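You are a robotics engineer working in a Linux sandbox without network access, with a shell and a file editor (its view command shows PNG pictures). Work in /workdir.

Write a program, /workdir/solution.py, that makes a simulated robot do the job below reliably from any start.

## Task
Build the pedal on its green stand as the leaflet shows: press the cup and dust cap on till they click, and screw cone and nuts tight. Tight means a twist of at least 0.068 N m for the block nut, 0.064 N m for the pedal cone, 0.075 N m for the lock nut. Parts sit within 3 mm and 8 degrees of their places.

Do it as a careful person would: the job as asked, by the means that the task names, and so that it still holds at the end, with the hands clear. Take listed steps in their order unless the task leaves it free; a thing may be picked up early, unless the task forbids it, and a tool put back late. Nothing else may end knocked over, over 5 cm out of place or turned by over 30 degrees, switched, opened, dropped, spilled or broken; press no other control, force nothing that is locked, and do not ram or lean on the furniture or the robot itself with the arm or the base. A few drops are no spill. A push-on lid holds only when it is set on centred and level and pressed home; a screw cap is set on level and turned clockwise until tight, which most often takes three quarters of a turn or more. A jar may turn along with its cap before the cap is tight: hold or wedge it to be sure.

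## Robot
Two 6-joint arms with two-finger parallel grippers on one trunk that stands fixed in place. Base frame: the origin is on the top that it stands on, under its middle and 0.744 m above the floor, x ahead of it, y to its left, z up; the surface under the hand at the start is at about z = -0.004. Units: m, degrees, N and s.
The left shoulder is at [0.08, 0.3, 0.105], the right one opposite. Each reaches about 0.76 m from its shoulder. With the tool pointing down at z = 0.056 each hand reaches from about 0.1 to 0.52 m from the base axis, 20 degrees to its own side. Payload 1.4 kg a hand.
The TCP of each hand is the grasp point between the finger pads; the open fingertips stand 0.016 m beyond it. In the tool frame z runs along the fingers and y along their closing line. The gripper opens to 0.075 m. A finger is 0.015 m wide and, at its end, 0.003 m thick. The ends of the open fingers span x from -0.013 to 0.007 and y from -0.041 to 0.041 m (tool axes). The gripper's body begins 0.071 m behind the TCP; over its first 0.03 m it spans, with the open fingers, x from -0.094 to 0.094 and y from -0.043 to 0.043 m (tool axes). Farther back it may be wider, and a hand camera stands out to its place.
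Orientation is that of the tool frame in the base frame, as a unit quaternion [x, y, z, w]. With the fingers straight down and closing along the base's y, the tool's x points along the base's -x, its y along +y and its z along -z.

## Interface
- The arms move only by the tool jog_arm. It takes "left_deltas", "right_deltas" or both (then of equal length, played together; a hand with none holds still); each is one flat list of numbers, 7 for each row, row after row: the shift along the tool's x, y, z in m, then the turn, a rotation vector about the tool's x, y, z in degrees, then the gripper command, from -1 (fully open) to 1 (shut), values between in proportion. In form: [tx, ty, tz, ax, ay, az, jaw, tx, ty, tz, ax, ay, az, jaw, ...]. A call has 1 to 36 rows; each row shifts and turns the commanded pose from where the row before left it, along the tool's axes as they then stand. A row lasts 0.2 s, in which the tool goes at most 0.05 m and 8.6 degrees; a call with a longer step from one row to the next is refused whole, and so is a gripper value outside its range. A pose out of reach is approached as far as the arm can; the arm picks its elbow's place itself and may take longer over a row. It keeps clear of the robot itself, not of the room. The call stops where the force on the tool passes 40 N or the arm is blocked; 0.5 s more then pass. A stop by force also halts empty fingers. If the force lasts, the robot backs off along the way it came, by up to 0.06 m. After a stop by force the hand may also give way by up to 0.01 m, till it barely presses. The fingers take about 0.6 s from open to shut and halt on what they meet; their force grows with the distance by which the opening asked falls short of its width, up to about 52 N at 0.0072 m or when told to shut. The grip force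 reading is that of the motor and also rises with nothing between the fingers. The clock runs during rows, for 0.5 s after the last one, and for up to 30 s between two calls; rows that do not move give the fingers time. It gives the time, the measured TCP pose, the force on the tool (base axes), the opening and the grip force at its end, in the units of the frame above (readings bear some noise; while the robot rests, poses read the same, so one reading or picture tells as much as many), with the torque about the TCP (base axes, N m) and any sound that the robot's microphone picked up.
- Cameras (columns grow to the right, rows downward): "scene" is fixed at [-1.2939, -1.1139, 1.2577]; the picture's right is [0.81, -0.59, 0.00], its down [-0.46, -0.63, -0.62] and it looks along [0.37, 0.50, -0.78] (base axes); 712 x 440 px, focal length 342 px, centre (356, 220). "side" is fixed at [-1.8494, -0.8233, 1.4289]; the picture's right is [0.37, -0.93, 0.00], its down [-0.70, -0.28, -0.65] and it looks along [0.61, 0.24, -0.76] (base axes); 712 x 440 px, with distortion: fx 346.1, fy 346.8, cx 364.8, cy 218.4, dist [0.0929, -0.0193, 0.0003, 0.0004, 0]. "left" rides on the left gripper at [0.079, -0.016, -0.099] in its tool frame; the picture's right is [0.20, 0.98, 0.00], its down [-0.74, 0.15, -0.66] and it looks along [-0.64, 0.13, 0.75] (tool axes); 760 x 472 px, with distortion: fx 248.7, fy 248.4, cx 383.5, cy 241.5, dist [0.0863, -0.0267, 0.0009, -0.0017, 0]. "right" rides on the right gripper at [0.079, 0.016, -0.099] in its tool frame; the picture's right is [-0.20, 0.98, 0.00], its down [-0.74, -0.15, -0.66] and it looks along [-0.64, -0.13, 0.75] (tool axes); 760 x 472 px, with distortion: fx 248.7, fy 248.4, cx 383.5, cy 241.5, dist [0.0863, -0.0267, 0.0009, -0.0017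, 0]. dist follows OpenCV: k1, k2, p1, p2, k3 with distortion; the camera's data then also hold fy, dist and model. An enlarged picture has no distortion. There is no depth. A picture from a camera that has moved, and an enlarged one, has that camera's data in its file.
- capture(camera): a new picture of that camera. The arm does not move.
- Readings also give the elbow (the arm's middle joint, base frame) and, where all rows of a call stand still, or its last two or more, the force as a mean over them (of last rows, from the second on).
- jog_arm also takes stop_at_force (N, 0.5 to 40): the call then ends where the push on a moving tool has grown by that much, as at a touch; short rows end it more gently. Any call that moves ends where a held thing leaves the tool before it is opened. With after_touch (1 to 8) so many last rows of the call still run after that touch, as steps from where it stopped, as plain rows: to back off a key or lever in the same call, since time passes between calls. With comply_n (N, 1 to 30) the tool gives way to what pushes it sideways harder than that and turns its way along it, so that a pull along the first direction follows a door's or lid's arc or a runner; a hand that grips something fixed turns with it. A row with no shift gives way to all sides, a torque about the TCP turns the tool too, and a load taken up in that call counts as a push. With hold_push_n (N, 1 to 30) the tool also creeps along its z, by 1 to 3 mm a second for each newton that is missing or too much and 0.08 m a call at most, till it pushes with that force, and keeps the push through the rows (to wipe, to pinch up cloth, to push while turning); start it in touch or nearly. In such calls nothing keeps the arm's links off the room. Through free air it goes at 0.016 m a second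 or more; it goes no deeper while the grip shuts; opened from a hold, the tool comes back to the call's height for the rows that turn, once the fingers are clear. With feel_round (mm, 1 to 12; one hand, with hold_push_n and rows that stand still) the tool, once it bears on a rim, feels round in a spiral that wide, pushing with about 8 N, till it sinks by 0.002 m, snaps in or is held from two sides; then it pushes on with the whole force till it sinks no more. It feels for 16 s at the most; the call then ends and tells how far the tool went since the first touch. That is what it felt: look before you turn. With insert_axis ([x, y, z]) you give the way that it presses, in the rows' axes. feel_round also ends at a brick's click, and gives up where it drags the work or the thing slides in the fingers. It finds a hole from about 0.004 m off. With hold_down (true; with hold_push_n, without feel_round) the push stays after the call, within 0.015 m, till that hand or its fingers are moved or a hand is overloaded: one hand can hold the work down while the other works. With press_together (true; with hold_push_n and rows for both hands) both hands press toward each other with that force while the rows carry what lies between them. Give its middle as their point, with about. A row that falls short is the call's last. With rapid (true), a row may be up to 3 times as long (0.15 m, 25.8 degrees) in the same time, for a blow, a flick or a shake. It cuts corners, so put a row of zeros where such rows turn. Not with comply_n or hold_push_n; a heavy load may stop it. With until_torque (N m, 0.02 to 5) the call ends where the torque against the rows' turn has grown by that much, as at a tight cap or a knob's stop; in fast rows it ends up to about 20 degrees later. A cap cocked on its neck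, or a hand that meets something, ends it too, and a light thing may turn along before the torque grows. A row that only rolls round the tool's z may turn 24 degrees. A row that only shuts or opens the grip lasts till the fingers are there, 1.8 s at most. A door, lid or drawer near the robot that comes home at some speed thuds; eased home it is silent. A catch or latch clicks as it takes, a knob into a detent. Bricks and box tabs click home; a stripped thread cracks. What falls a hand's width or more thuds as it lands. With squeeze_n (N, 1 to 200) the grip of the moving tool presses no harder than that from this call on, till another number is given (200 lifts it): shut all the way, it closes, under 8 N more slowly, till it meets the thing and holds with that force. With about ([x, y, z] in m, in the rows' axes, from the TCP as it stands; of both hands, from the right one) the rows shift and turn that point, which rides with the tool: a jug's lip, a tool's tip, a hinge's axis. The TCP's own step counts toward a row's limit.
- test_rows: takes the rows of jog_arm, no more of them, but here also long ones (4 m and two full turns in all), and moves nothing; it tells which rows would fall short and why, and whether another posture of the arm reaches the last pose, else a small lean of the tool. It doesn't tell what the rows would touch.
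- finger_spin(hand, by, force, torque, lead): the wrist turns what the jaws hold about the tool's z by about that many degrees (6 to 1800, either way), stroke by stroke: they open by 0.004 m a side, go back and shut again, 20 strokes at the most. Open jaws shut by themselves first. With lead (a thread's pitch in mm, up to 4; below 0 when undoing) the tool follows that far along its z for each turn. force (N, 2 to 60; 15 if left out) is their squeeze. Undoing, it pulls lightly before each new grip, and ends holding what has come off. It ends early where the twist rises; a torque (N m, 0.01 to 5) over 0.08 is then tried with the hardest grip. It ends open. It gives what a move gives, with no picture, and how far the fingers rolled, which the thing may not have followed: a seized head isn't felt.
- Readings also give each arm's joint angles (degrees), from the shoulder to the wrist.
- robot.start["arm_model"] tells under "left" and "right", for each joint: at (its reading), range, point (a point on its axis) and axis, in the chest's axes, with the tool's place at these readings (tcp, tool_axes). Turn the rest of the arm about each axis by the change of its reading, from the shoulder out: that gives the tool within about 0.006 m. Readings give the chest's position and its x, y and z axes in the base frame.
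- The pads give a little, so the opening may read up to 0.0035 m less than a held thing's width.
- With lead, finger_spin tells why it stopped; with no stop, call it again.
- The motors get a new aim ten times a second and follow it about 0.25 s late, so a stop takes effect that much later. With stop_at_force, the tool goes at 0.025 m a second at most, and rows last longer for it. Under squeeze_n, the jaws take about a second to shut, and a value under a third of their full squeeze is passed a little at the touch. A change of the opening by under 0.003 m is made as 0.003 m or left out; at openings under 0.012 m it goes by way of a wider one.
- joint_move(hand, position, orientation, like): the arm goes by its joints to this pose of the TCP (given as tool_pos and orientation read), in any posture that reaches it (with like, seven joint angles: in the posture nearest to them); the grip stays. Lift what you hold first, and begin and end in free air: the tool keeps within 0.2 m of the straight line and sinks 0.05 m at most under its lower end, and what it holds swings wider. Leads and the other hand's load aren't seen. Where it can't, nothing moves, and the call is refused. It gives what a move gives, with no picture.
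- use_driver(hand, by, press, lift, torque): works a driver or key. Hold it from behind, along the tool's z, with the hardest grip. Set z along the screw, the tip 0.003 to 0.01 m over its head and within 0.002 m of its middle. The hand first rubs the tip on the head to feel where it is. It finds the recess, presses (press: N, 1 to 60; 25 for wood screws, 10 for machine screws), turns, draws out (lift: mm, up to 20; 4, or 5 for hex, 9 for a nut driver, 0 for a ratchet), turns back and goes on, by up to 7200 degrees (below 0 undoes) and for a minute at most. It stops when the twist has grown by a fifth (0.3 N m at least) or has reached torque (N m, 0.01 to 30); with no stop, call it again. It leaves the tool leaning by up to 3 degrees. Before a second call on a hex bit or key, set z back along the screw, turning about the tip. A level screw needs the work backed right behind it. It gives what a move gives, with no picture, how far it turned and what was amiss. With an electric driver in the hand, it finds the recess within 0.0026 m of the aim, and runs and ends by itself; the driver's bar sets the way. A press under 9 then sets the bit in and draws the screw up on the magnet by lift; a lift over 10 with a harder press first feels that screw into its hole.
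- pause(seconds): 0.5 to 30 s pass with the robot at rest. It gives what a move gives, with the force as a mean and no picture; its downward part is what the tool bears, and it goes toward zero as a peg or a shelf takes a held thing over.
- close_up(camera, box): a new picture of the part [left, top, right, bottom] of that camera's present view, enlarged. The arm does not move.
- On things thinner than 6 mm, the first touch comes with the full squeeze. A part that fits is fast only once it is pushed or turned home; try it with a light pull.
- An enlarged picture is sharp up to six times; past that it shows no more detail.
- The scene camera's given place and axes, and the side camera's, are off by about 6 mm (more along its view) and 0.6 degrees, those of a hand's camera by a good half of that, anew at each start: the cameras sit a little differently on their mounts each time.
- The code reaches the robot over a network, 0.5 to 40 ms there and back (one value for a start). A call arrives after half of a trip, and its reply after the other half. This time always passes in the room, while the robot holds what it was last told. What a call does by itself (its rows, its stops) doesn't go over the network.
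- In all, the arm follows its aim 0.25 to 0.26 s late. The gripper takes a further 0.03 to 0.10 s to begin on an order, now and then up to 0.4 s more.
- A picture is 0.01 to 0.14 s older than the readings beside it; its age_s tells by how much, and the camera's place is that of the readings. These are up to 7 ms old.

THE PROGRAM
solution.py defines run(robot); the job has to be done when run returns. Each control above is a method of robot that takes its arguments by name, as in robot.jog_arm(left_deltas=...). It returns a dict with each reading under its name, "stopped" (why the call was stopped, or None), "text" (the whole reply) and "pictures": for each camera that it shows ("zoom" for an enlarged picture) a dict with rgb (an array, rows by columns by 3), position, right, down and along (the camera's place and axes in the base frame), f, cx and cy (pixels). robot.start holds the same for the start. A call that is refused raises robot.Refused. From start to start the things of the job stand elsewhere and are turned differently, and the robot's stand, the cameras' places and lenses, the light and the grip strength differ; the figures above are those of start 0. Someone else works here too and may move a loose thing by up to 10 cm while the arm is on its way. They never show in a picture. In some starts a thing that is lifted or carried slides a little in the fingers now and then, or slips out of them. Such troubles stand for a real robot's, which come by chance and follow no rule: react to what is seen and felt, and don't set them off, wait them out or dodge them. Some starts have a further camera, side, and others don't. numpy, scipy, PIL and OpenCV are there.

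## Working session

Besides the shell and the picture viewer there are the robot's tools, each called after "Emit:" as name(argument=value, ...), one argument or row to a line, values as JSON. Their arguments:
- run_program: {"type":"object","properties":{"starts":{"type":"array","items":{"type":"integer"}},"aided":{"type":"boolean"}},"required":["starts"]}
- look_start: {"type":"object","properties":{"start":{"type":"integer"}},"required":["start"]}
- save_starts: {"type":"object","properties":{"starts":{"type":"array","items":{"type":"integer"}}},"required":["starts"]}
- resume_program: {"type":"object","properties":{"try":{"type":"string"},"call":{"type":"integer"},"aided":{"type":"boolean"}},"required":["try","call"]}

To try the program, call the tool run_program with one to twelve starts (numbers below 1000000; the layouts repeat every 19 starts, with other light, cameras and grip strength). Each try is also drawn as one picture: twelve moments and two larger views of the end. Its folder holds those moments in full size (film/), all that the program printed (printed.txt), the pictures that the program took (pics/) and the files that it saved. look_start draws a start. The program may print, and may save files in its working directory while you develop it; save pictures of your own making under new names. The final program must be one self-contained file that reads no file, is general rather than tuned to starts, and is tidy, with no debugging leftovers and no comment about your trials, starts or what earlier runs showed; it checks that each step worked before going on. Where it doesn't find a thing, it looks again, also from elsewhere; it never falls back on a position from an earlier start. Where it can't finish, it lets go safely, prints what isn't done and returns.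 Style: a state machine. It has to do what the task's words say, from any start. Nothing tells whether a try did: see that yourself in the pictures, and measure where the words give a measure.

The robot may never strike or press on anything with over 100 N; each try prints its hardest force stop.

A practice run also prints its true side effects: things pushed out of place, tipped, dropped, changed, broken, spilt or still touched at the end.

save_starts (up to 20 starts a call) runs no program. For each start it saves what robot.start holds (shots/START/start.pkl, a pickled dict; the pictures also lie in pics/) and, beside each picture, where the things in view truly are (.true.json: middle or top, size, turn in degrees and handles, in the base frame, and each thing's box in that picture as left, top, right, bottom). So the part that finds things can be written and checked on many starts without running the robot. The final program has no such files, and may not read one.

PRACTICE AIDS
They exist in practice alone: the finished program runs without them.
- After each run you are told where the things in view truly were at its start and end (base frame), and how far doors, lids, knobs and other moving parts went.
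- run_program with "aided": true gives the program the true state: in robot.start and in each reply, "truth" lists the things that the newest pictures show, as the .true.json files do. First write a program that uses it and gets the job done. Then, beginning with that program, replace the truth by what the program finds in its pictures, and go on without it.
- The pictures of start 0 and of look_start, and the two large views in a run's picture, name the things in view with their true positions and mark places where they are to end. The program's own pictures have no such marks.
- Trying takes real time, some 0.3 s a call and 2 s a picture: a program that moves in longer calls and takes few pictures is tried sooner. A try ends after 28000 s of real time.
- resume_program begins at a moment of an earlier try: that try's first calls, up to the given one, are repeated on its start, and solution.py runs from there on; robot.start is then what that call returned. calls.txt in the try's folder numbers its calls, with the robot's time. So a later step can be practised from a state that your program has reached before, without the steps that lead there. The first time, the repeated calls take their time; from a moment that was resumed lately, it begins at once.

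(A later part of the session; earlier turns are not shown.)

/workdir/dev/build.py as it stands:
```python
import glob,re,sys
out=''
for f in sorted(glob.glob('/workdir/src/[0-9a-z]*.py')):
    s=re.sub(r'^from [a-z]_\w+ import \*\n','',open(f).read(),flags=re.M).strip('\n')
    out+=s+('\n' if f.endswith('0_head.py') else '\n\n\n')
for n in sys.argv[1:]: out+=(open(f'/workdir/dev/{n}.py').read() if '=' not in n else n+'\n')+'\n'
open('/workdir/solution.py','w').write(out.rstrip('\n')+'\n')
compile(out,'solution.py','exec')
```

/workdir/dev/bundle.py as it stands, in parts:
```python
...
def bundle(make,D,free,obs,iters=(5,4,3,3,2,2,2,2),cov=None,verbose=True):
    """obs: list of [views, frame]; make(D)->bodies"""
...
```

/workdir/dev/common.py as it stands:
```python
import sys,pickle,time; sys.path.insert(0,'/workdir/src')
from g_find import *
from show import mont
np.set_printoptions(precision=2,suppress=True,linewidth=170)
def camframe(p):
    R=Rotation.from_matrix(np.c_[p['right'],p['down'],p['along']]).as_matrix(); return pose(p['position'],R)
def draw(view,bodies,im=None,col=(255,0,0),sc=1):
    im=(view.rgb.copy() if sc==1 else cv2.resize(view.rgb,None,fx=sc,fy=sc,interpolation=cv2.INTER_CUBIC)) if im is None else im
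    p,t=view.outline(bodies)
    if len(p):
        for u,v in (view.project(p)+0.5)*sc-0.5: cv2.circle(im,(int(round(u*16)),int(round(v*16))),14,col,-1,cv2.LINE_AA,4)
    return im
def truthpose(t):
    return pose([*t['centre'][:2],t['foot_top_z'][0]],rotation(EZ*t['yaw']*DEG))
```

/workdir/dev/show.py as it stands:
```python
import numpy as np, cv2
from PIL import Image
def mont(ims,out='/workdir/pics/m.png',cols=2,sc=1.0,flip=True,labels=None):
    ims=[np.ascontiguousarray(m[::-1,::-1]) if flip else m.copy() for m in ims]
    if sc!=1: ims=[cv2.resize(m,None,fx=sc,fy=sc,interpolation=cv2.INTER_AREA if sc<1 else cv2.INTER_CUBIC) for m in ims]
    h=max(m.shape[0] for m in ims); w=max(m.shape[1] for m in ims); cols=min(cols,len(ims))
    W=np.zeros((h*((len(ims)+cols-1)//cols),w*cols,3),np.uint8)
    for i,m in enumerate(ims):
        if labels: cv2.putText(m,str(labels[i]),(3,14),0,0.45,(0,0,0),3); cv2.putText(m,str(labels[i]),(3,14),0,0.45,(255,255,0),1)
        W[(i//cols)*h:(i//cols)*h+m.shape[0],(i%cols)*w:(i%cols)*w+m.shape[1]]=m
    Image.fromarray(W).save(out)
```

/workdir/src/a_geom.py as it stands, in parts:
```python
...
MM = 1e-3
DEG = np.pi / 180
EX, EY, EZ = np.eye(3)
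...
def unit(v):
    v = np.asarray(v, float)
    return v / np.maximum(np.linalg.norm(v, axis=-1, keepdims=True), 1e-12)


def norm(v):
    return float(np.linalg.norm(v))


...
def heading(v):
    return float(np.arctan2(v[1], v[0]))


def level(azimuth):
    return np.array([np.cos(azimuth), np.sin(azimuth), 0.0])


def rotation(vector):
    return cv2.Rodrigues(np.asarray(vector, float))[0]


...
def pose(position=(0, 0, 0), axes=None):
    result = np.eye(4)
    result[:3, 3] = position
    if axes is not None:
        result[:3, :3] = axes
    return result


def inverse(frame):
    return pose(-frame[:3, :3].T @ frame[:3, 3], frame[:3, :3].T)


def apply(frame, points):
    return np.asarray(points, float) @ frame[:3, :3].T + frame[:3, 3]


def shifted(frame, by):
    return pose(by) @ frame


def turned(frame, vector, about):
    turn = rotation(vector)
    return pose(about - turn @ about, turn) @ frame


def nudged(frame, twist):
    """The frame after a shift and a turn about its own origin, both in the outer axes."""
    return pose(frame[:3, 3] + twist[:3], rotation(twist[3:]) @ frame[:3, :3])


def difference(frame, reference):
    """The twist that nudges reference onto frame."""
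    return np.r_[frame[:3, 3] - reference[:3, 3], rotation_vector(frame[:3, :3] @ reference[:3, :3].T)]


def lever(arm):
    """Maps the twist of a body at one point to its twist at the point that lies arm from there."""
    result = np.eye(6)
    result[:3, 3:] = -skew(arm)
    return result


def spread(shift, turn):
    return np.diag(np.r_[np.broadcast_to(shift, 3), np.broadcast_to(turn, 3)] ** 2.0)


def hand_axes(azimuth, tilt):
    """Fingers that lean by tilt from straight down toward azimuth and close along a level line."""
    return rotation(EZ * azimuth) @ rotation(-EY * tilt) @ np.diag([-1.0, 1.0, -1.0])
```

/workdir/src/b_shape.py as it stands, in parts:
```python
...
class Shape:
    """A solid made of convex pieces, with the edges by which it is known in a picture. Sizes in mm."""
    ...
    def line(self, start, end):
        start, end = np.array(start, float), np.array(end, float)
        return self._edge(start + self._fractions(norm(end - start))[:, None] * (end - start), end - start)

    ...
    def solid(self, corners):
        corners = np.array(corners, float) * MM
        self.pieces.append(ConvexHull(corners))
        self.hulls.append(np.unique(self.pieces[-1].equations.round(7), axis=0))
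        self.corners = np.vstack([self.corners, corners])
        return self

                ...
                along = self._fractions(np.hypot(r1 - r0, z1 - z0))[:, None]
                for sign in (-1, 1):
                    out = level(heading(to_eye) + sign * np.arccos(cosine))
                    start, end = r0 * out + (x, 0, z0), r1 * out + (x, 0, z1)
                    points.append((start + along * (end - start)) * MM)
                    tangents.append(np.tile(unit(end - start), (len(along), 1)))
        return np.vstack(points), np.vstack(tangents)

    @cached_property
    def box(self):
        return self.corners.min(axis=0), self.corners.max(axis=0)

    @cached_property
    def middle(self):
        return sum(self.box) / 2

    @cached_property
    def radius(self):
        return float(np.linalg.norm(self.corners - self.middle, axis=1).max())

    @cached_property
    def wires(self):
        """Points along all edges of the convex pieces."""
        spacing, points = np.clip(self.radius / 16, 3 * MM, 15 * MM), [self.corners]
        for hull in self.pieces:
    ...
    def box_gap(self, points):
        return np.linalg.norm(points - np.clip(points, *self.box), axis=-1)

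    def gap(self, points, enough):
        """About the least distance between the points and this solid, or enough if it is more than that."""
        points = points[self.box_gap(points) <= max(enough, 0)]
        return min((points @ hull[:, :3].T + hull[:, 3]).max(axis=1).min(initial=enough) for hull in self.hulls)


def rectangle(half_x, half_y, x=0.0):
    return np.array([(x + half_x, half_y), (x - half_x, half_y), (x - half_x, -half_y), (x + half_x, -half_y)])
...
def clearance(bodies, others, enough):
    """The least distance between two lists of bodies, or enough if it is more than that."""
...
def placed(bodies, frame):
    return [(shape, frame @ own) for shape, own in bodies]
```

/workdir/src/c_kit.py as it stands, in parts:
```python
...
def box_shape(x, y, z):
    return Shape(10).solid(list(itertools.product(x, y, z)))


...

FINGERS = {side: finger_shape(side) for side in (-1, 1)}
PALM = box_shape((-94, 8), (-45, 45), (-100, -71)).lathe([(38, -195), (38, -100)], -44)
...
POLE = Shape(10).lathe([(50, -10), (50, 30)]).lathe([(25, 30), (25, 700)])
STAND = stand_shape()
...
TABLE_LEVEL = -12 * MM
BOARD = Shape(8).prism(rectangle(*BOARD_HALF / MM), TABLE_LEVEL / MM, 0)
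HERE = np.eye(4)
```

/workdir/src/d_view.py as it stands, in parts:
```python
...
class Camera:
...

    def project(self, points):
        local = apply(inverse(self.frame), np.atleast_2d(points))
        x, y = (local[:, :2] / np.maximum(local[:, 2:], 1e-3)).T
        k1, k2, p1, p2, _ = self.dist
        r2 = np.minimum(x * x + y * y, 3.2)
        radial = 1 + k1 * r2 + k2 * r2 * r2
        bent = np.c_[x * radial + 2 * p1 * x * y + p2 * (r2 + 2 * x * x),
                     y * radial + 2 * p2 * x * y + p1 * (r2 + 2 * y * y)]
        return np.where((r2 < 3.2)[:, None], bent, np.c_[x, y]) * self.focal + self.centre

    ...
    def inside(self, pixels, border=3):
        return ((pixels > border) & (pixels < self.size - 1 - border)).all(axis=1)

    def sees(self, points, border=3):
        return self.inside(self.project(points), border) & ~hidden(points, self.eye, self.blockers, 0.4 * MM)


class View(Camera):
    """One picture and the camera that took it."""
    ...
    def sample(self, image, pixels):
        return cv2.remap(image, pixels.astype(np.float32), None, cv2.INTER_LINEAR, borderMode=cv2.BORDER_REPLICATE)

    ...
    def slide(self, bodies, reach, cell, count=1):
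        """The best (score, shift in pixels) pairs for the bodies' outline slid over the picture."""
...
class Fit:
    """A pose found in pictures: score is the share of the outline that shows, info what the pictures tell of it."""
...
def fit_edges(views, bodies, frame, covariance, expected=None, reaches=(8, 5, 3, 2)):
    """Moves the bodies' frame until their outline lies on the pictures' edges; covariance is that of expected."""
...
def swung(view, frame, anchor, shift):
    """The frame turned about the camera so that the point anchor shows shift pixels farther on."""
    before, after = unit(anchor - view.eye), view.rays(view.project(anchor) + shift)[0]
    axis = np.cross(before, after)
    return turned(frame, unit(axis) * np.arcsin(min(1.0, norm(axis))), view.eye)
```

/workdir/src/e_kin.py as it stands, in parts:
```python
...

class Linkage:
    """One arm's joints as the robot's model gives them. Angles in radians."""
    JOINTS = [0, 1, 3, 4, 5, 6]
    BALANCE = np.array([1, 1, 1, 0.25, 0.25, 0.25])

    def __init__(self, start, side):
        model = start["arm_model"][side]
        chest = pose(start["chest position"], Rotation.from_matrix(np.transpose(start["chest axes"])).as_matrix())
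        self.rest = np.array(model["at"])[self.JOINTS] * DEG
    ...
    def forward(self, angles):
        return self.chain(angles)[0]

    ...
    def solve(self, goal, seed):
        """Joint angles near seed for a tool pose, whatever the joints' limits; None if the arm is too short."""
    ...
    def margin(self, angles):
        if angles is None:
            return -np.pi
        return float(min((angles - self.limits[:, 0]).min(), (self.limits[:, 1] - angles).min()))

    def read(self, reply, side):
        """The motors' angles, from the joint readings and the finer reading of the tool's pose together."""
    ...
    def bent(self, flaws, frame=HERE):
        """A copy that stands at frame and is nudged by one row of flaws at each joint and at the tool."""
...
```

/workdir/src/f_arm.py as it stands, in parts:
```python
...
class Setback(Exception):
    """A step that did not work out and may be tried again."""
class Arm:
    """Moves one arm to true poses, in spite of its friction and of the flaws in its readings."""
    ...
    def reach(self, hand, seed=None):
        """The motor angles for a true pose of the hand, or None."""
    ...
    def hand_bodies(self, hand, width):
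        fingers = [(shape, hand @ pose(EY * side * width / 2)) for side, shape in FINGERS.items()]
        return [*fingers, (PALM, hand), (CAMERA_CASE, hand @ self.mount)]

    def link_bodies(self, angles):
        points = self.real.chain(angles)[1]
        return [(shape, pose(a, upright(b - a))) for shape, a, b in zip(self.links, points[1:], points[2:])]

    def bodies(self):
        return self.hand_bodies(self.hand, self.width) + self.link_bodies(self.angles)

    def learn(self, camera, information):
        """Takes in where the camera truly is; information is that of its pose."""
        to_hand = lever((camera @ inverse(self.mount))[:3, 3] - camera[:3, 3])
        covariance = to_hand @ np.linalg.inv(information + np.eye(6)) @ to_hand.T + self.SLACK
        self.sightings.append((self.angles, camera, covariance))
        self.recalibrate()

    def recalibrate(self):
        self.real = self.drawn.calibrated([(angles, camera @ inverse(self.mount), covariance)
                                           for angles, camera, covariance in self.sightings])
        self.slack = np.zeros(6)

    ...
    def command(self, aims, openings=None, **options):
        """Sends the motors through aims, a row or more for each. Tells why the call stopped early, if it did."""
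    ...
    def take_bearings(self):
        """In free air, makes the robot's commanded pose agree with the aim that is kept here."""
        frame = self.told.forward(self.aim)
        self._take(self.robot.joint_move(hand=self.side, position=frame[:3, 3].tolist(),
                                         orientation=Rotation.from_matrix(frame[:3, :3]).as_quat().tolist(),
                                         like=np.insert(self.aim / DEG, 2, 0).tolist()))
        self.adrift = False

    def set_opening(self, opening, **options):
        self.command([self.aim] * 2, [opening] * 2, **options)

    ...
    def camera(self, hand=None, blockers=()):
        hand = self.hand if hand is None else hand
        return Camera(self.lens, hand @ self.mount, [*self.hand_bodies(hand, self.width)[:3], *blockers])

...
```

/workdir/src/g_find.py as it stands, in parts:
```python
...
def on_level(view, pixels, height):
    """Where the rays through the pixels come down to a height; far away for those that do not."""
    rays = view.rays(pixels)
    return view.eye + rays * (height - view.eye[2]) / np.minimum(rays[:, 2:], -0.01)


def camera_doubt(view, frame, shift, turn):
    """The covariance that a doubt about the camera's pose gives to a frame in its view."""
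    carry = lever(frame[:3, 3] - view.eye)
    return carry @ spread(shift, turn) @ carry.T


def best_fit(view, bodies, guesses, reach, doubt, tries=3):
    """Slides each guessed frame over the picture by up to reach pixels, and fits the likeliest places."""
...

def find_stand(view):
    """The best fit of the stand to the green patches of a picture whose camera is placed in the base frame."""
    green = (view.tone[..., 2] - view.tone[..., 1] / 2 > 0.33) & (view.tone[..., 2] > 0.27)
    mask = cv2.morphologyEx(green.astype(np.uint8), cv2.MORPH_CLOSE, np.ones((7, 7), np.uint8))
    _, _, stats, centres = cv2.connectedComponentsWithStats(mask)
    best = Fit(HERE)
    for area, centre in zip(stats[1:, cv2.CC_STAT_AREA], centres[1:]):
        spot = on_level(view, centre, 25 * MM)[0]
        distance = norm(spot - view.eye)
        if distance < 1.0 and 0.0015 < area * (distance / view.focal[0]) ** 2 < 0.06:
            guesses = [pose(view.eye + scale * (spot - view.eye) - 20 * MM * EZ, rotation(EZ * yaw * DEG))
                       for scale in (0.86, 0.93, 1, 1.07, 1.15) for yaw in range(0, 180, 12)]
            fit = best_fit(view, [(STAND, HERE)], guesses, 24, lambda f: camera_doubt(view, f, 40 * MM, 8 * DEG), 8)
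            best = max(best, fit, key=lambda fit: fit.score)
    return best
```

View /workdir/pics/m.png

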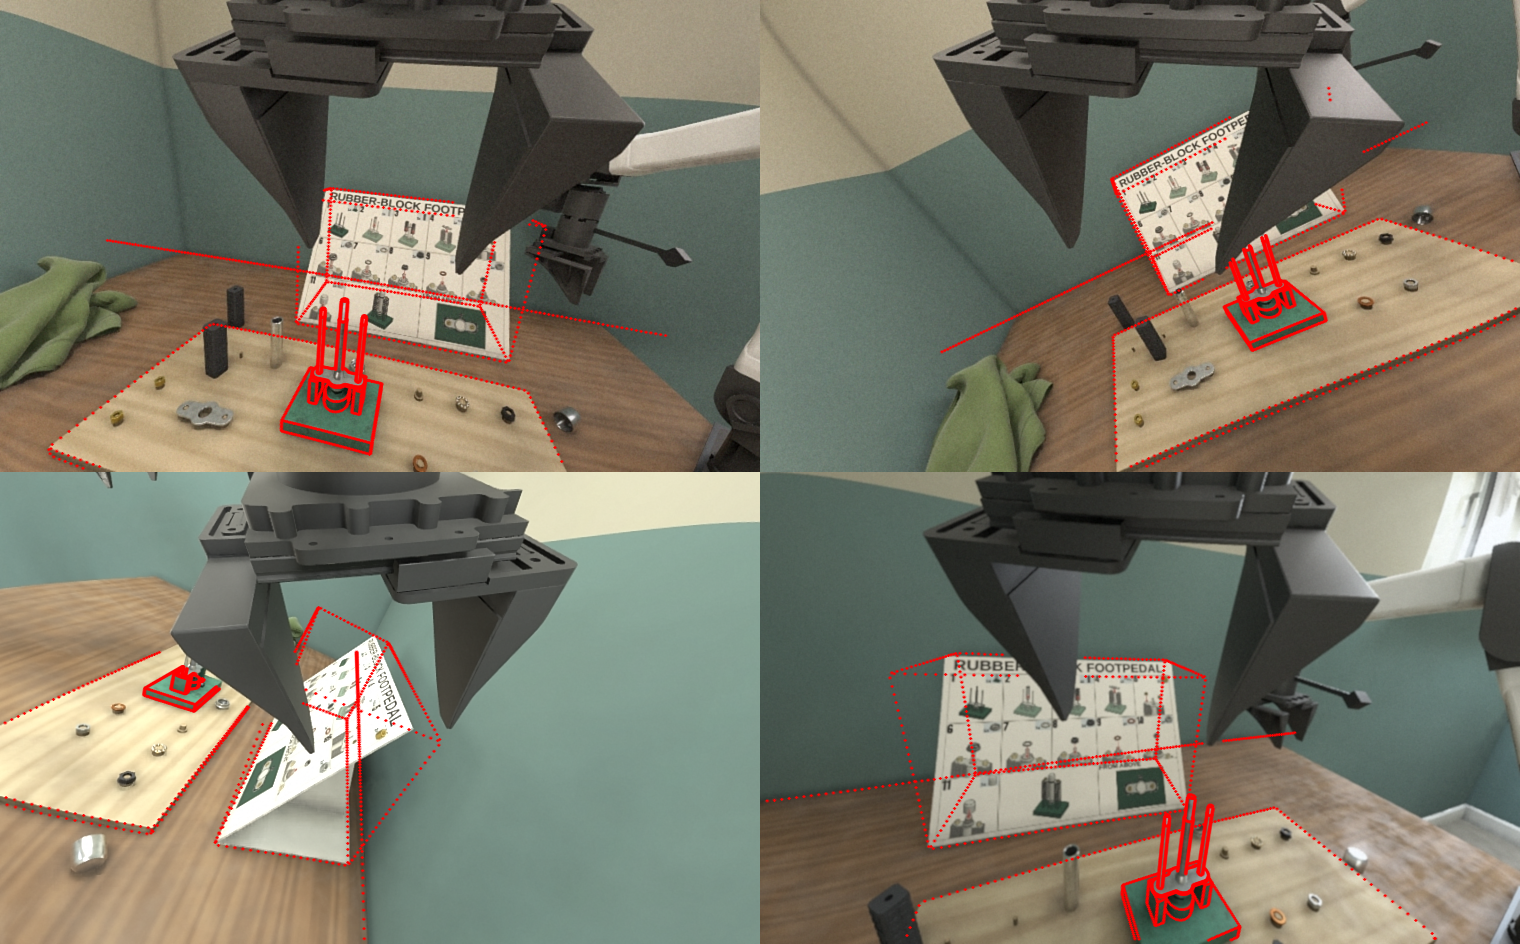

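```bash
cd /workdir && python3 - <<'E'
s=open('src/g_find.py').read()
old=s[s.index('def find_stand'):]
new='''def find_stand(view):
    """The best fit of the stand to the greenest patches of a picture whose camera is placed in the base frame."""
    green = cv2.medianBlur(view.tone[..., 2] - 0.3 * view.tone[..., 1], 5)
    usual, most = np.percentile(green, [80, 99.9])
    best = Fit(HERE)
    for share in (0.5, 0.7, 0.3):
        mask = (green > usual + share * (most - usual)).astype(np.uint8)
        mask = cv2.morphologyEx(mask, cv2.MORPH_CLOSE, np.ones((7, 7), np.uint8))
        _, _, stats, centres = cv2.connectedComponentsWithStats(mask)
        for area, centre in zip(stats[1:, cv2.CC_STAT_AREA], centres[1:]):
            spot = on_level(view, centre, 25 * MM)[0]
            distance = norm(spot - view.eye)
            if distance < 1.0 and 0.0015 < area * (distance / view.focal[0]) ** 2 < 0.06 and best.score < 0.55:
                guesses = [pose(view.eye + scale * (spot - view.eye) - 20 * MM * EZ, rotation(EZ * yaw * DEG))
                           for scale in (0.86, 0.93, 1, 1.07, 1.15) for yaw in range(0, 180, 12)]
                fit = best_fit(view, [(STAND, HERE)], guesses, 24, lambda f: camera_doubt(view, f, 40 * MM, 8 * DEG), 8)
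                best = max(best, fit, key=lambda fit: fit.score)
    return best


def find_leaflet(views):
    """The best fit of the leaflet's bright sheet on either long side of the board."""
    low, high = LEAFLET_SHEET * MM
    share = np.linspace(-0.9, 0.9, 8)
    across, up = np.r_[share, share, [-1] * 8, [1] * 8], np.r_[[-1] * 8, [1] * 8, share, share]
    rims = [np.c_[across * 0.21 * scale, (low + high + np.outer(up * scale, high - low)) / 2] for scale in (0.94, 1.06)]
    depths = np.arange(0.17, 0.35, 0.008)
    spots = np.array(list(itertools.product(np.arange(-0.3, 0.3, 0.008), [*depths, *-depths], [TABLE_LEVEL])))
    guesses = []
    for side, yaw in itertools.product((-1, 1), np.arange(-24, 25, 3) * DEG):
        axes, places = rotation(EZ * (yaw + (side < 0) * np.pi)), spots[spots[:, 1] * side > 0]
        contrast = np.zeros(len(places))
        for view in views:
            inner, outer = (view.project((places[:, None] + rim @ axes.T).reshape(-1, 3)) for rim in rims)
            shown = (view.inside(inner) & view.inside(outer)).reshape(len(places), -1)
            inner, outer = (view.sample(view.tone[..., 0], p.reshape(len(places), -1, 2)) for p in (inner, outer))
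            contrast += (np.clip(inner - outer, -0.4, 0.4) * shown).sum(axis=1)
        guesses.append((contrast.max(), pose(places[contrast.argmax()], axes)))
    frame = max(guesses, key=lambda guess: guess[0])[1]
    return fit_edges(views, [(LEAFLET, HERE)], frame, spread(np.array([15, 15, 2]) * MM, np.array([0.3, 0.3, 4]) * DEG))
'''
s=s.replace(old,new); open('src/g_find.py','w').write(s)
s=open('src/c_kit.py').read()
s=s.replace('''FINGERS = {''','''def leaflet_shape():
    (front, low), (back, high) = LEAFLET_SHEET
    shape = Shape(10).solid([(x, y, z) for x in (-210, 210) for y, z in ((front, low), (97, 0), (97, high), (back, high))])
    for x, y, z in ((-210, front, low), (210, back, high)):
        shape.line((x, front, low), (x, back, high)).line((-210, y, z), (210, y, z))
    return shape


FINGERS = {''')
s+='''LEAFLET_SHEET = np.array([(-96, 1), (85, 264)])
LEAFLET = leaflet_shape()
'''
open('src/c_kit.py','w').write(s)
E
cd dev; python3 t1.py | grep -v ' 0.00 '; cat > t2.py <<'E'
from common import *
from bundle import bundle
out=pickle.load(open('t1.pkl','rb')); obs=[]
for s,p,cam,bl,Lf in out:
    v=View(p,cam,bl); t=time.time(); f=find_leaflet([v]); e=difference(f.frame,Lf); print(s,'%.2f'%f.score,e[:3]/MM,e[5]/DEG,'%.1fs'%(time.time()-t)); obs.append([[v],Lf])
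def mk(D):
    sh=Shape(10).solid([(0,0,-50),(1,0,-50),(0,1,-50),(0,0,-51)])
    for x,y,z in((-D['w'],D['f'],D['l']),(D['w'],D['b'],D['h'])): sh.line((x,D['f'],D['l']),(x,D['b'],D['h'])).line((-D['w'],y,z),(D['w'],y,z))
    return [(sh,HERE)]
bundle(mk,dict(w=210,f=-96,l=1,b=85,h=264),list('wflbh'),obs,cov=spread(.001,.005))
E
python3 t2.py
```

```text
0 left 0.61 [-0.91 -3.02  6.43] 1.1s
0 left 0.24 [413.4  357.57 -60.29] 7.0s
0 left 0.61 [ 2.01 -2.09  3.41] 1.1s
0 right 0.03 [ -296.46 -1193.28   -45.25] 2.1s
0 right 0.64 [38.8   0.35 29.25] 1.1s
0 right 0.11 [  160.13 -1082.06    51.08] 2.3s
4 left 0.62 [ -6.4  -27.48  17.41] 1.0s
4 left 0.38 [848.12 291.1  -50.5 ] 6.3s
4 left 0.70 [  5.44 -18.92  17.19] 1.1s
4 right 0.62 [ 6.79 21.09 16.56] 1.1s
4 right 0.65 [ 787.53 -801.67  -38.34] 3.1s
15 left 0.61 [ 2.24 25.51 -7.31] 1.0s
15 left 0.28 [ 612.05 -134.53  -48.77] 8.0s
15 left 0.63 [ -9.13  20.26 -13.16] 1.1s
15 right 0.17 [ 529.5  -748.97   71.56] 6.4s
15 right 0.61 [-9.65  7.64  8.61] 1.1s
15 right 0.34 [ -525.51 -1113.96   -32.25] 16.6s
0 0.72 [-5.66  5.33 -0.67] -0.36055486598785513 0.3s
0 0.89 [-2.56  7.39 -3.61] -0.23654826588461006 0.3s
0 0.53 [-164.95   76.84    0.91] 14.140795476169158 0.3s
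4 0.67 [ 6.48  2.95 -1.41] 0.25988090776244704 0.3s
4 0.86 [-4.68  5.11 -3.52] 0.48040270825823245 0.3s
4 0.80 [-33.17   6.35  -9.3 ] 1.0328123447852082 0.3s
4 0.04 [ 271.54 -101.27    0.14] 22.58824033110528 0.3s
15 0.70 [ 7.9   4.05 -0.84] -0.27409827315858887 0.3s
15 0.82 [-4.78  5.53 -2.34] -0.07164817170400967 0.3s
15 0.48 [ 17.63 -29.04   0.73] 0.09351387121319439 0.3s
score 0.660 w=213.38 f=-95.35 l=4.43 b=76.05 h=262.97
```

```bash
cd /workdir && python3 - <<'E'
s=open('src/c_kit.py').read()
s=s.replace('[(-96, 1), (85, 264)]','[(-95, 4), (76, 263)]')
s+='''TABLE = box_shape((-700, 700), (-500, 400), (-60, -12))
WALL = box_shape((-700, 900), (390, 600), (0, 800))
CLUTTER = box_shape((-700, 700), (-500, 400), (-60, 85))
'''
open('src/c_kit.py','w').write(s)
s=open('src/g_find.py').read()
s=s.replace("if distance < 1.0 and 0.0015","if norm(spot) < 0.7 and 0.0015")
s=s.replace("""                best = max(best, fit, key=lambda fit: fit.score)
""","""                if fit.score > best.score and view.sees(apply(fit.frame, STAND.points)).mean() > 0.6:
                    best = fit
""")
s+='''

def find_mount(arm):
    """Where the camera sits on the hand, from its pictures of the fingers at several openings."""
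    normal, pull, count = np.linalg.inv(spread(4 * MM, 0.05 * DEG)), np.zeros(6), 0
    for opening in np.array([16, 30, 48, 75]) * MM:
        arm.set_opening(opening)
        hand, fingers = arm.hand, arm.hand_bodies(HERE, arm.width)[:2]
        view = arm.look(np.vstack([apply(hand @ own, shape.points) for shape, own in fingers]), border=8)
        view.frame, view.blockers = arm.mount, []
        guesses = [pose(along * MM * arm.mount[:3, 2]) for along in (-6, -3, 0, 3, 6)]
        guesses = [pose(guess[:3, 3] + swung(view, HERE, np.zeros(3), shift)[:3, 3]) for guess in guesses
                   for _, shift in view.slide(placed(fingers, guess), 0.08 * view.focal[0], 3)]
        fit = max((fit_edges([view], fingers, guess, spread(20 * MM, 0.05 * DEG), HERE, (12, 8, 5, 3, 2))
                   for guess in guesses), key=lambda fit: fit.score)
        print("  mount", opening, round(fit.score, 2), (fit.frame[:3, 3] / MM).round(2))  # DEV
        if fit.score > 0.45:
            normal, pull, count = normal + fit.info, pull + fit.info @ difference(fit.frame, HERE), count + 1
    return inverse(nudged(HERE, np.linalg.solve(normal, pull))) @ arm.mount if count > 1 else None
'''
open('src/g_find.py','w').write(s)
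E
cat > src/h_cell.py <<'E'
from g_find import *


# ---------------------------------------------------------------- the workplace

class Cell:
    """Both arms and all that they must keep clear of. Poses are in the board's frame, whose origin is under the stand."""
    BERTH = 20 * MM

    def __init__(self, robot):
        self.arms = [Arm(robot, "left"), Arm(robot, "right")]
        self.base = None
        self.fixtures = [(TABLE, HERE), (BOARD, HERE), (STAND, HERE)]
        self.parts = []
        self.random = np.random.default_rng(0)
        self.postures = self.random.uniform((-25, -30, 40, 10, 45, -100), (100, 60, 140, 85, 135, 100), (12000, 6)) * DEG
        self._cameras = {}

    def other(self, arm):
        return self.arms[arm is self.arms[0]]

    def things(self, without=()):
        return self.fixtures + [(part.shape, part.frame) for part in self.parts
                                if part.frame is not None and part.holder is None and part not in without]

    def room(self, arm, angles, enough):
        """The room that a travelling arm has, above all loose things, up to enough."""
        hand, links = arm.hand_bodies(arm.real.forward(angles), arm.width), arm.link_bodies(angles)
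        enough = clearance(hand, [(CLUTTER, HERE), links[0]], enough)
        return clearance(hand + links, self.things() + self.other(arm).bodies(), enough)

    def passable(self, arm, route):
        ends = [(angles, self.room(arm, angles, self.BERTH)) for angles in (route[0], route[-1])]
        for start, end in zip(route, route[1:]):
            between = np.linspace(start, end, int(sweep(end - start) / (15 * MM)) + 2)[1:]
            for angles in self.random.permutation(between):
                needed = min(self.BERTH, *(room - 2 * MM + 0.08 * sweep(angles - at) for at, room in ends))
                if self.room(arm, angles, needed) < needed:
                    return False
        return True

    def routes(self, arm, goal):
        """Ways through joint space from where the arm is to goal, the shorter ones first."""
        def raised(angles, share):
            return angles + share * np.r_[0, (arm.HIGH - angles)[1:]]

        for first, second in ((0, 0), (0.25, 0), (0, 0.25), (0.25, 0.25), (0.6, 0.25), (0.25, 0.6), (0.6, 0.6), (1, 1)):
            yield [arm.angles, raised(arm.angles, first), raised(goal, second), goal]
        for _ in range(150):
            stops = [raised(end, self.random.random()) + self.random.normal(0, 10 * DEG, 6) for end in (arm.angles, goal)]
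            if all(arm.real.margin(angles) > arm.LIMIT_MARGIN for angles in stops):
                yield [arm.angles, *stops, goal]

    def travel(self, arm, goal):
        route = next((route for route in self.routes(arm, goal) if self.passable(arm, route)), None)
        if route is None:
            raise Setback(f"the {arm.side} arm has no free way")
        arm.slack = np.zeros(6)
        arm.drive([angles for start, end in zip(route, route[1:])
                   for angles in np.linspace(start, end, int(sweep(end - start) / (45 * MM)) + 2)[1:]])

    def viewpoints(self, arm, points, cost, hidden_by=None):
        """Free postures from which the arm's camera sees the points, by the cost of the camera's offset from them."""
        if arm not in self._cameras:
            self._cameras[arm] = np.array([arm.real.forward(angles) @ arm.mount for angles in self.postures])
        cameras = self._cameras[arm]
        offsets = cameras[:, :3, 3] - np.mean(points, axis=0)
        x, y, z = np.einsum("ijk,ij->ki", cameras[:, :3, :3], -offsets)
        ahead = np.nonzero((np.abs(x) < 0.75 * z) & (y > -0.7 * z) & (y < 0.1 * z))[0]
        blockers = (self.things() if hidden_by is None else hidden_by) + self.other(arm).bodies()
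        for angles in self.postures[ahead[np.argsort(cost(offsets[ahead], self.postures[ahead]))]]:
            if arm.camera(arm.real.forward(angles), blockers).sees(points, 15).all() \
                    and self.room(arm, angles, 1.5 * self.BERTH) >= 1.5 * self.BERTH:
                yield angles

    def look(self, arm, points=None, without=(), **options):
        """A picture in which all but the shapes and parts in without count as standing in the way."""
        blockers = [body for body in self.things(without) + self.other(arm).bodies() if body[0] not in without]
        return arm.look(points, blockers, **options)

    # getting to know the place

    def raise_arms(self):
        for arm in self.arms:
            if arm.command([np.r_[max(arm.angles[0], 0), arm.HIGH[1:]]]):
                raise Setback(f"the {arm.side} arm cannot rise")
            arm.take_bearings()

    def glances(self, arm):
        """Pictures from high up, turning farther toward the middle each time."""
        for swing, roll in ((15, -45), (40, 0), (45, -40), (70, 0), (10, 0)):
            arm.drive([arm.HIGH + np.array([swing, 0, 0, 0, 0, roll]) * DEG])
            yield arm.look()

    def find_board(self):
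        """Sets the board's frame, with y toward the leaflet, and places both arms in it."""
        half_turn, board = pose(axes=rotation(EZ * np.pi)), None
        for arm in self.arms:
            seen = []
            for view in self.glances(arm):
                fit = find_stand(view)
                if fit.score > 0.48:
                    stand = fit_edges([view], [(STAND, HERE), (BOARD, HERE)], fit.frame, spread(20 * MM, 6 * DEG)).frame
                    board = levelled(stand) if board is None else board
                    stand = stand if stand[:3, 0] @ board[:3, 0] > 0 else stand @ half_turn
                    seen.append((arm.angles, view.moved(inverse(stand))))
                if len(seen) == 2:
                    break
            if not seen:
                raise Setback(f"the {arm.side} camera does not find the stand")
            if arm is self.arms[0]:
                leaflet = find_leaflet([view for _, view in seen])
                if leaflet.score < 0.4:
                    raise Setback("the leaflet is not found")
                turn = HERE if leaflet.frame[1, 3] > 0 else half_turn
                board, seen = board @ turn, [(angles, view.moved(turn)) for angles, view in seen]
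                self.base = inverse(board)
                self.fixtures[3:] = [(LEAFLET, turn @ leaflet.frame), (WALL, HERE), (POLE, self.base)]
            arm.drawn, arm.sightings = arm.told.bent(np.zeros((7, 6)), self.base), []
            for angles, view in seen:
                arm.learn(angles, view.frame, np.linalg.inv(spread(3 * MM, 0.4 * DEG)))
            arm.drive([arm.HIGH + np.array([15, 0, 0, 0, 0, 0]) * DEG])

    def sight_stand(self, arm, reach):
        """Lets the arm learn from a picture of the stand, which may show up to the angle reach off its place."""
        view = self.look(arm, STAND.corners, [STAND, BOARD, TABLE], border=reach * arm.lens["f"])
        guesses = [turned(HERE, unit(STAND.middle - view.eye) * roll, STAND.middle) for roll in np.linspace(-reach, reach, 5)]
        fit = best_fit(view, [(STAND, HERE)], guesses, reach * view.focal[0], lambda f: spread(50 * MM, 20 * DEG))
        if fit.score > 0.48:
            carry = lever(-view.eye)
            print("  sight", arm.side, round(fit.score, 2), (difference(inverse(fit.frame) @ arm.hand, arm.hand) / np.repeat([MM, DEG], 3)).round(1))  # DEV
            arm.learn(arm.angles, inverse(fit.frame) @ view.frame, carry.T @ fit.info @ carry)

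    def calibrate(self, arm):
        """Views the stand from postures that differ as much as they can."""
        def cost(offsets, postures):
            novelty = np.min([np.linalg.norm(postures - angles, axis=1) for angles, _, _ in arm.sightings], axis=0)
            away = np.linalg.norm(postures - arm.angles, axis=1)
            return 8 * np.abs(np.linalg.norm(offsets, axis=1) - distance) - np.minimum(novelty, 1.2) + 0.35 * away

        points = np.array([(0, 0, 165), (55, 40, 19), (55, -40, 19), (-55, 40, 19), (-55, -40, 19)]) * MM
        for distance in np.r_[0.36, 0.33, 0.3, [0.25] * 8]:
            berth = self.BERTH * np.interp(len(arm.sightings), (2, 6), (3.5, 1.5))
            for angles in itertools.islice(self.viewpoints(arm, points, cost, self.fixtures[3:]), 200):
                if self.room(arm, angles, berth) >= berth:
                    self.travel(arm, angles)
                    self.sight_stand(arm, np.interp(len(arm.sightings), (2, 6), (7, 3)) * DEG)
                    break
        mount = find_mount(arm)
        if len(arm.sightings) < 9 or mount is None:
            raise Setback(f"the {arm.side} arm's camera has not seen enough")
        arm.mount = mount
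        arm.recalibrate()
        del self._cameras[arm]

    def park(self, arm):
        self.travel(arm, arm.HIGH + np.array([15, 0, 0, 0, 0, 0]) * DEG)
E
python3 - <<'E'
s=open('/workdir/src/a_geom.py').read()
s=s.replace('''def shifted(''','''def levelled(frame):
    return pose(frame[:3, 3], rotation(EZ * heading(frame[:3, 0])))


def shifted(''')
open('/workdir/src/a_geom.py','w').write(s)
s=open('/workdir/src/e_kin.py').read()
s=s.replace('''class Linkage:''','''def sweep(change):
    """About how far any part of an arm goes at most when its joints turn by change."""
    return float(np.abs(change) @ (0.45, 0.45, 0.35, 0.22, 0.17, 0.14))


class Linkage:''')
open('/workdir/src/e_kin.py','w').write(s)
s=open('/workdir/src/d_view.py').read()
s=s.replace('''    def project(self, points):''','''    def moved(self, frame):
        result = copy.copy(self)
        result.frame, result.blockers = frame @ self.frame, placed(self.blockers, frame)
        return result

    def project(self, points):''')
open('/workdir/src/d_view.py','w').write(s)
s=open('/workdir/src/f_arm.py').read()
s=s.replace('def learn(self, camera, information)','def learn(self, angles, camera, information)').replace('self.sightings.append((self.angles,','self.sightings.append((angles,').replace("camera truly is;","camera truly is at these motor angles;")
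open('/workdir/src/f_arm.py','w').write(s)
E
sed -i 's/from g_find import/from h_cell import/' dev/common.py
cat > dev/rec.py <<'E'
import pickle,time,os
np.set_printoptions(precision=2,suppress=True,linewidth=170)
LOG=[]; TRUTH={}; TAG=['']
def _wrap():
    look=Arm.look
    def logged(self,points=None,*a,**k):
        v=look(self,points,*a,**k); n=len(LOG)
        cv2.imwrite('v%04d.png'%n,v.rgb[:,:,::-1],[cv2.IMWRITE_PNG_COMPRESSION,1])
        e=dict(n=n,tag=TAG[0],side=self.side,frame=v.frame,hand=self.hand,width=self.width,angles=self.angles,clock=self.reply['clock'],pic=dict(f=v.focal[0],fy=v.focal[1],cx=v.centre[0]+.5,cy=v.centre[1]+.5,dist=v.dist),truth=self.robot.truth)
        LOG.append(e); v.n=n
        with open('views.pkl','ab') as f: pickle.dump(e,f)
        return v
    Arm.look=logged
_wrap()
class Spy:
    def __init__(s,robot): s.r=robot; s.start=robot.start; s.Refused=robot.Refused; s.truth=robot.start.get('truth'); s.calls=0; s.note(s.start)
    def note(s,r):
        if r.get('truth') and r.get('pictures'):
            s.truth=r['truth']
            for t in r['truth']:
                TRUTH.setdefault(t['name'],[])
                if t['name'] in('tread block','block nut'):
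                    TRUTH[t['name']]=[u for u in TRUTH[t['name']] if norm(np.subtract(u['centre'],t['centre']))>.01][-1:]+[t]
                else: TRUTH[t['name']]=[t]
    def __getattr__(s,n):
        def call(**k):
            r=getattr(s.r,n)(**k); s.calls+=1; s.note(r); return r
        return call
def true_board():
    t=TRUTH['rubber-block footpedal board'][0]
    return pose([*t['centre'][:2],t['foot_top_z'][0]+.012],rotation(EZ*t['yaw']*DEG))
E
cat > dev/exp5.py <<'E'
def run(robot):
    robot=Spy(robot); c=Cell(robot); c.raise_arms(); TAG[0]='find'; c.find_board()
    print('leaflet',c.fixtures[3][1][:3,3]/MM,apply(inverse(true_board()),TRUTH['leaflet'][0]['centre'])/MM)
    for a in c.arms:
        TAG[0]='cal'; c.calibrate(a); print('mount',a.mount[:3,3]/MM,'lag',a.lag/DEG,'clock',a.reply['clock']); c.park(a)
    B=inverse(true_board())
    for a,xs in zip(c.arms,((-.25,-.05,.15),(.25,.05))):
        for x in xs:
            P=np.array([(x+dx,y,0) for dx in(-.12,.12) for y in(-.16,.13)])
            q=next(c.viewpoints(a,P,lambda o,q:np.linalg.norm(o-[0,0,.3],axis=1)+.02*np.linalg.norm(q-a.angles,axis=1),[]),None)
            if q is None: print('no view',x); continue
            c.travel(a,q); TAG[0]='survey'; c.look(a)
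            for y in(-.09,.09): c.look(a,np.array([(x+dx,y+dy,0) for dx in(-.12,.12) for dy in(-.09,.09)]))
        for name in('chrome barrel','tread block','end plate','block nut','pedal cup','ball cage','pedal cone','copper washer','lock nut','dust cap'):
            for t in list(TRUTH.get(name,[])):
                p=apply(B,t['centre'])
                if (p[0]<0.05)!=(a.side=='left'): continue
                r=max(t['size'])/2; P=p+r*np.array(list(itertools.product((-1,1),repeat=3)))*[1,1,min(1,t['size'][2]/2/r)]; TAG[0]=name
                az=heading(p-a.foot)
                for daz,tilt,back in((0,5,.0),(35,25,.06),(-35,30,.1)):
                    q=a.reach(pose([*p[:2],.13]-back*level(az+daz*DEG),hand_axes(az+daz*DEG,tilt*DEG)))
                    if q is None or c.room(a,q,.02)<.02: continue
                    try: c.travel(a,q); c.look(a,P)
                    except Setback as e: print(e)
        c.park(a)
    print('done',a.reply['clock'])
E
python3 dev/build.py rec exp5
cat > dev/fake.py <<'E'
"""kinematic stand-in for smoke tests of planners"""
from common import *
import json,glob
class R:
    Refused=ValueError
    def __init__(s,n): s.start=pickle.load(open(f'/workdir/shots/{n}/start.pkl','rb'))
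def truth(n):
    out=[]
    for f in glob.glob(f'/workdir/shots/{n}/pics/*.true.json'):
        for t in json.load(open(f))['things']:
            if not any(u['name']==t['name'] and u['centre']==t['centre'] for u in out): out.append(t)
    return out
def cell(n,cls=None):
    c=(cls or Cell)(R(n)); th={t['name']:t for t in truth(n)}; c.base=inverse(truthpose(th['pedal stand']))
    c.fixtures[3:]=[(LEAFLET,c.base@truthpose(th['leaflet'])),(WALL,HERE),(POLE,c.base)]
    for a in c.arms:
        a.real=a.drawn=a.told.bent(np.zeros((7,6)),c.base); a.angles=a.HIGH+np.array([15,0,0,0,0,0])*DEG
        def drive(path,a=a): a.angles=path[-1]; a.rows=len(path)
        a.drive=drive
    return c
E
cd dev; python3 - <<'E'
from fake import *
import h_cell
h_cell.find_mount=lambda a:a.mount
for n in(8,4):
    c=cell(n)
    for a in c.arms:
        a.sightings=[(a.angles,0,0)]*2; t=time.time(); a.recalibrate=lambda:0
        def ss(arm,reach): arm.sightings.append((arm.angles,0,0)); print(n,arm.side,(arm.angles/DEG).round(),arm.camera().eye,arm.rows,'%.1f'%(time.time()-t))
        c.sight_stand=ss; c.calibrate(a); c.park(a)
E
```

```text
Traceback (most recent call last):
  File "<stdin>", line 9, in <module>
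  File "/workdir/src/h_cell.py", line 151, in calibrate
    raise Setback(f"the {arm.side} arm's camera has not seen enough")
f_arm.Setback: the left arm's camera has not seen enough
```

```bash
cd /workdir/dev; python3 - <<'E'
from fake import *
c=cell(8); a=c.arms[0]
print(c.room(a,a.angles,.1))
hand=a.hand_bodies(a.hand,a.width); links=a.link_bodies(a.angles)
for i,b in enumerate(hand+links): print(i,[round(clearance([b],[o],1),3) for o in c.things()+c.other(a).bodies()+[(CLUTTER,HERE),links[0]]])
print([len(s.wires) for s,_ in hand+links+c.things()])
t=time.time(); [c.room(a,a.angles,.03) for _ in range(100)]; print((time.time()-t)*10,'ms')
E
```

```text
0.05426900163873047
0 [np.float64(0.296), np.float64(0.284), np.float64(0.207), np.float64(0.269), np.float64(0.534), np.float64(0.148), np.float64(0.148), np.float64(0.122), np.float64(0.358), np.float64(0.402), np.float64(0.158), np.float64(0.315), np.float64(0.358), np.float64(0.199), np.float64(0.183)]
1 [np.float64(0.296), np.float64(0.284), np.float64(0.233), np.float64(0.487), np.float64(0.623), np.float64(0.324), np.float64(0.527), np.float64(0.146), np.float64(0.445), np.float64(0.492), np.float64(0.572), np.float64(0.513), np.float64(0.448), np.float64(0.199), np.float64(0.182)]
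2 [np.float64(0.366), np.float64(0.354), np.float64(0.233), np.float64(0.482), np.float64(0.548), np.float64(0.236), np.float64(0.453), np.float64(0.177), np.float64(0.371), np.float64(0.421), np.float64(0.519), np.float64(0.428), np.float64(0.375), np.float64(0.269), np.float64(0.142)]
3 [np.float64(0.325), np.float64(0.313), np.float64(0.261), np.float64(0.493), np.float64(0.624), np.float64(0.238), np.float64(0.537), np.float64(0.227), np.float64(0.453), np.float64(0.469), np.float64(0.506), np.float64(0.488), np.float64(0.464), np.float64(0.228), np.float64(0.066)]
4 [np.float64(0.054), np.float64(0.141), np.float64(0.232), np.float64(0.367), np.float64(0.641), np.float64(0.21), np.float64(0.555), np.float64(0.158), np.float64(0.473), np.float64(0.452), np.float64(0.491), np.float64(0.535), np.float64(0.554), np.float64(-0.043), np.float64(0.0)]
5 [np.float64(0.301), np.float64(0.289), np.float64(0.313), np.float64(0.553), np.float64(0.597), np.float64(0.235), np.float64(0.507), np.float64(0.314), np.float64(0.424), np.float64(0.476), np.float64(0.529), np.float64(0.435), np.float64(0.428), np.float64(0.204), np.float64(-0.04)]
6 [np.float64(0.446), np.float64(0.369), np.float64(0.271), np.float64(0.413), np.float64(0.566), np.float64(0.239), np.float64(0.452), np.float64(0.231), np.float64(0.378), np.float64(0.445), np.float64(0.553), np.float64(0.426), np.float64(0.402), np.float64(0.349), np.float64(0.132)]
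[263, 263, 508, 192, 560, 560, 544, 632, 212, 720, 220, 696, 832]
1.7267179489135742 ms
```

```bash
cd /workdir && python3 - <<'E'
s=open('src/h_cell.py').read()
s=s.replace('''        enough = clearance(hand, [(CLUTTER, HERE), links[0]], enough)
        return clearance(hand + links, self.things() + self.other(arm).bodies(), enough)
''','''        obstacles = self.things() + self.other(arm).bodies()
        enough = 2 * clearance(links, obstacles, enough / 2)
        return clearance(hand, [*obstacles, (CLUTTER, HERE), links[0]], enough)
''')
open('src/h_cell.py','w').write(s)
s=open('src/b_shape.py').read()
s=s.replace('''        points = points[self.box_gap(points) <= max(enough, 0)]
        return min((points @ hull[:, :3].T + hull[:, 3]).max(axis=1).min(initial=enough) for hull in self.hulls)
''','''        points = points[self.box_gap(points) <= max(enough, 0)]
        for planes in self.bevelled if len(points) else ():
            enough = (points @ planes[:, :3].T + planes[:, 3]).max(axis=1).min(initial=enough)
        return enough
''')
s=s.replace('''    @cached_property
    def wires''','''    @cached_property
    def bevelled(self):
        """The pieces' planes, with further ones that touch their sharp corners."""
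        normals = unit([n for n in itertools.product((-1, 0, 1), repeat=3) if 0 < np.count_nonzero(n) < 3])
        return [np.vstack([planes, np.c_[normals, -(normals @ piece.points.T).max(axis=1)]])
                for planes, piece in zip(self.hulls, self.pieces)]

    @cached_property
    def wires''')
open('src/b_shape.py','w').write(s)
E
cd dev; cat > t3.py <<'E'
from fake import *
import h_cell
h_cell.find_mount=lambda a:a.mount
for n in(8,):
    c=cell(n)
    for a in c.arms:
        a.sightings=[(a.angles,0,0)]*2; t=time.time(); a.recalibrate=lambda:0
        def ss(arm,reach): arm.sightings.append((arm.angles,0,0)); print(n,arm.side,(arm.angles/DEG).round(),arm.camera().eye,arm.rows,'%.1f'%(time.time()-t))
        c.sight_stand=ss; c.calibrate(a); c.park(a)
E
python3 t3.py; cd ..; python3 dev/build.py rec exp5
```

```text
8 left [ 48.  17.  52.  76. 100.  32.] [ 0.25 -0.    0.31] 22 0.9
8 left [ 54.  -9. 106.  48. 118.  42.] [ 0.29 -0.05  0.2 ] 20 1.1
8 left [ 41.  -9. 108.  37. 121. -29.] [ 0.16 -0.18  0.22] 10 1.1
8 left [ 42. -11. 124.  10. 104. -87.] [ 0.07 -0.15  0.24] 12 1.2
8 left [ 19.  17.  80.  54.  72. -52.] [ 0.02 -0.18  0.19] 25 1.4
8 left [ 57.  29.  67.  80. 121. -78.] [ 0.09 -0.02  0.29] 24 1.6
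8 left [ 53.  20.  79.  65. 129. -21.] [ 0.18 -0.09  0.23] 11 1.6
8 left [32. 19. 76. 82. 98. 95.] [0.15 0.04 0.23] 17 1.8
8 left [ 5. 39. 55. 63. 57. 69.] [-0.02 -0.05  0.28] 24 1.9
8 left [ 3.  9. 95. 66. 63. 74.] [ 0.09 -0.1   0.28] 14 2.0
8 left [ 34. -11. 116.  32. 104.  97.] [0.17 0.02 0.25] 21 2.2
8 right [ 35. -16. 111.  34.  68.  -2.] [0.29 0.16 0.21] 17 0.9
8 right [35.  8. 91. 25. 63. 59.] [0.21 0.02 0.3 ] 14 1.0
8 right [ 51.  -8. 118.  12. 118.  90.] [ 0.21 -0.04  0.25] 18 1.1
8 right [ 54.  22.  73.  52. 109. -20.] [0.2  0.08 0.21] 24 1.3
8 right [ 61.  23.  82.  41. 114. -96.] [0.1  0.05 0.27] 10 1.4
8 right [ 34.  24.  82.  26.  74. -79.] [-0.01  0.19  0.19] 18 1.6
8 right [ 58.  25.  67.  66. 102. -65.] [0.14 0.1  0.26] 19 1.7
8 right [ 54.  25.  71.  42. 122. -55.] [0.12 0.11 0.26] 8 1.8
8 right [ 60.   5. 105.  23. 120.  15.] [0.26 0.03 0.14] 17 2.0
8 right [ 57.  19.  81.  52. 117.  75.] [ 0.22 -0.09  0.19] 15 2.1
8 right [38. 37. 48. 77. 71. 43.] [0.19 0.01 0.27] 20 2.2
```

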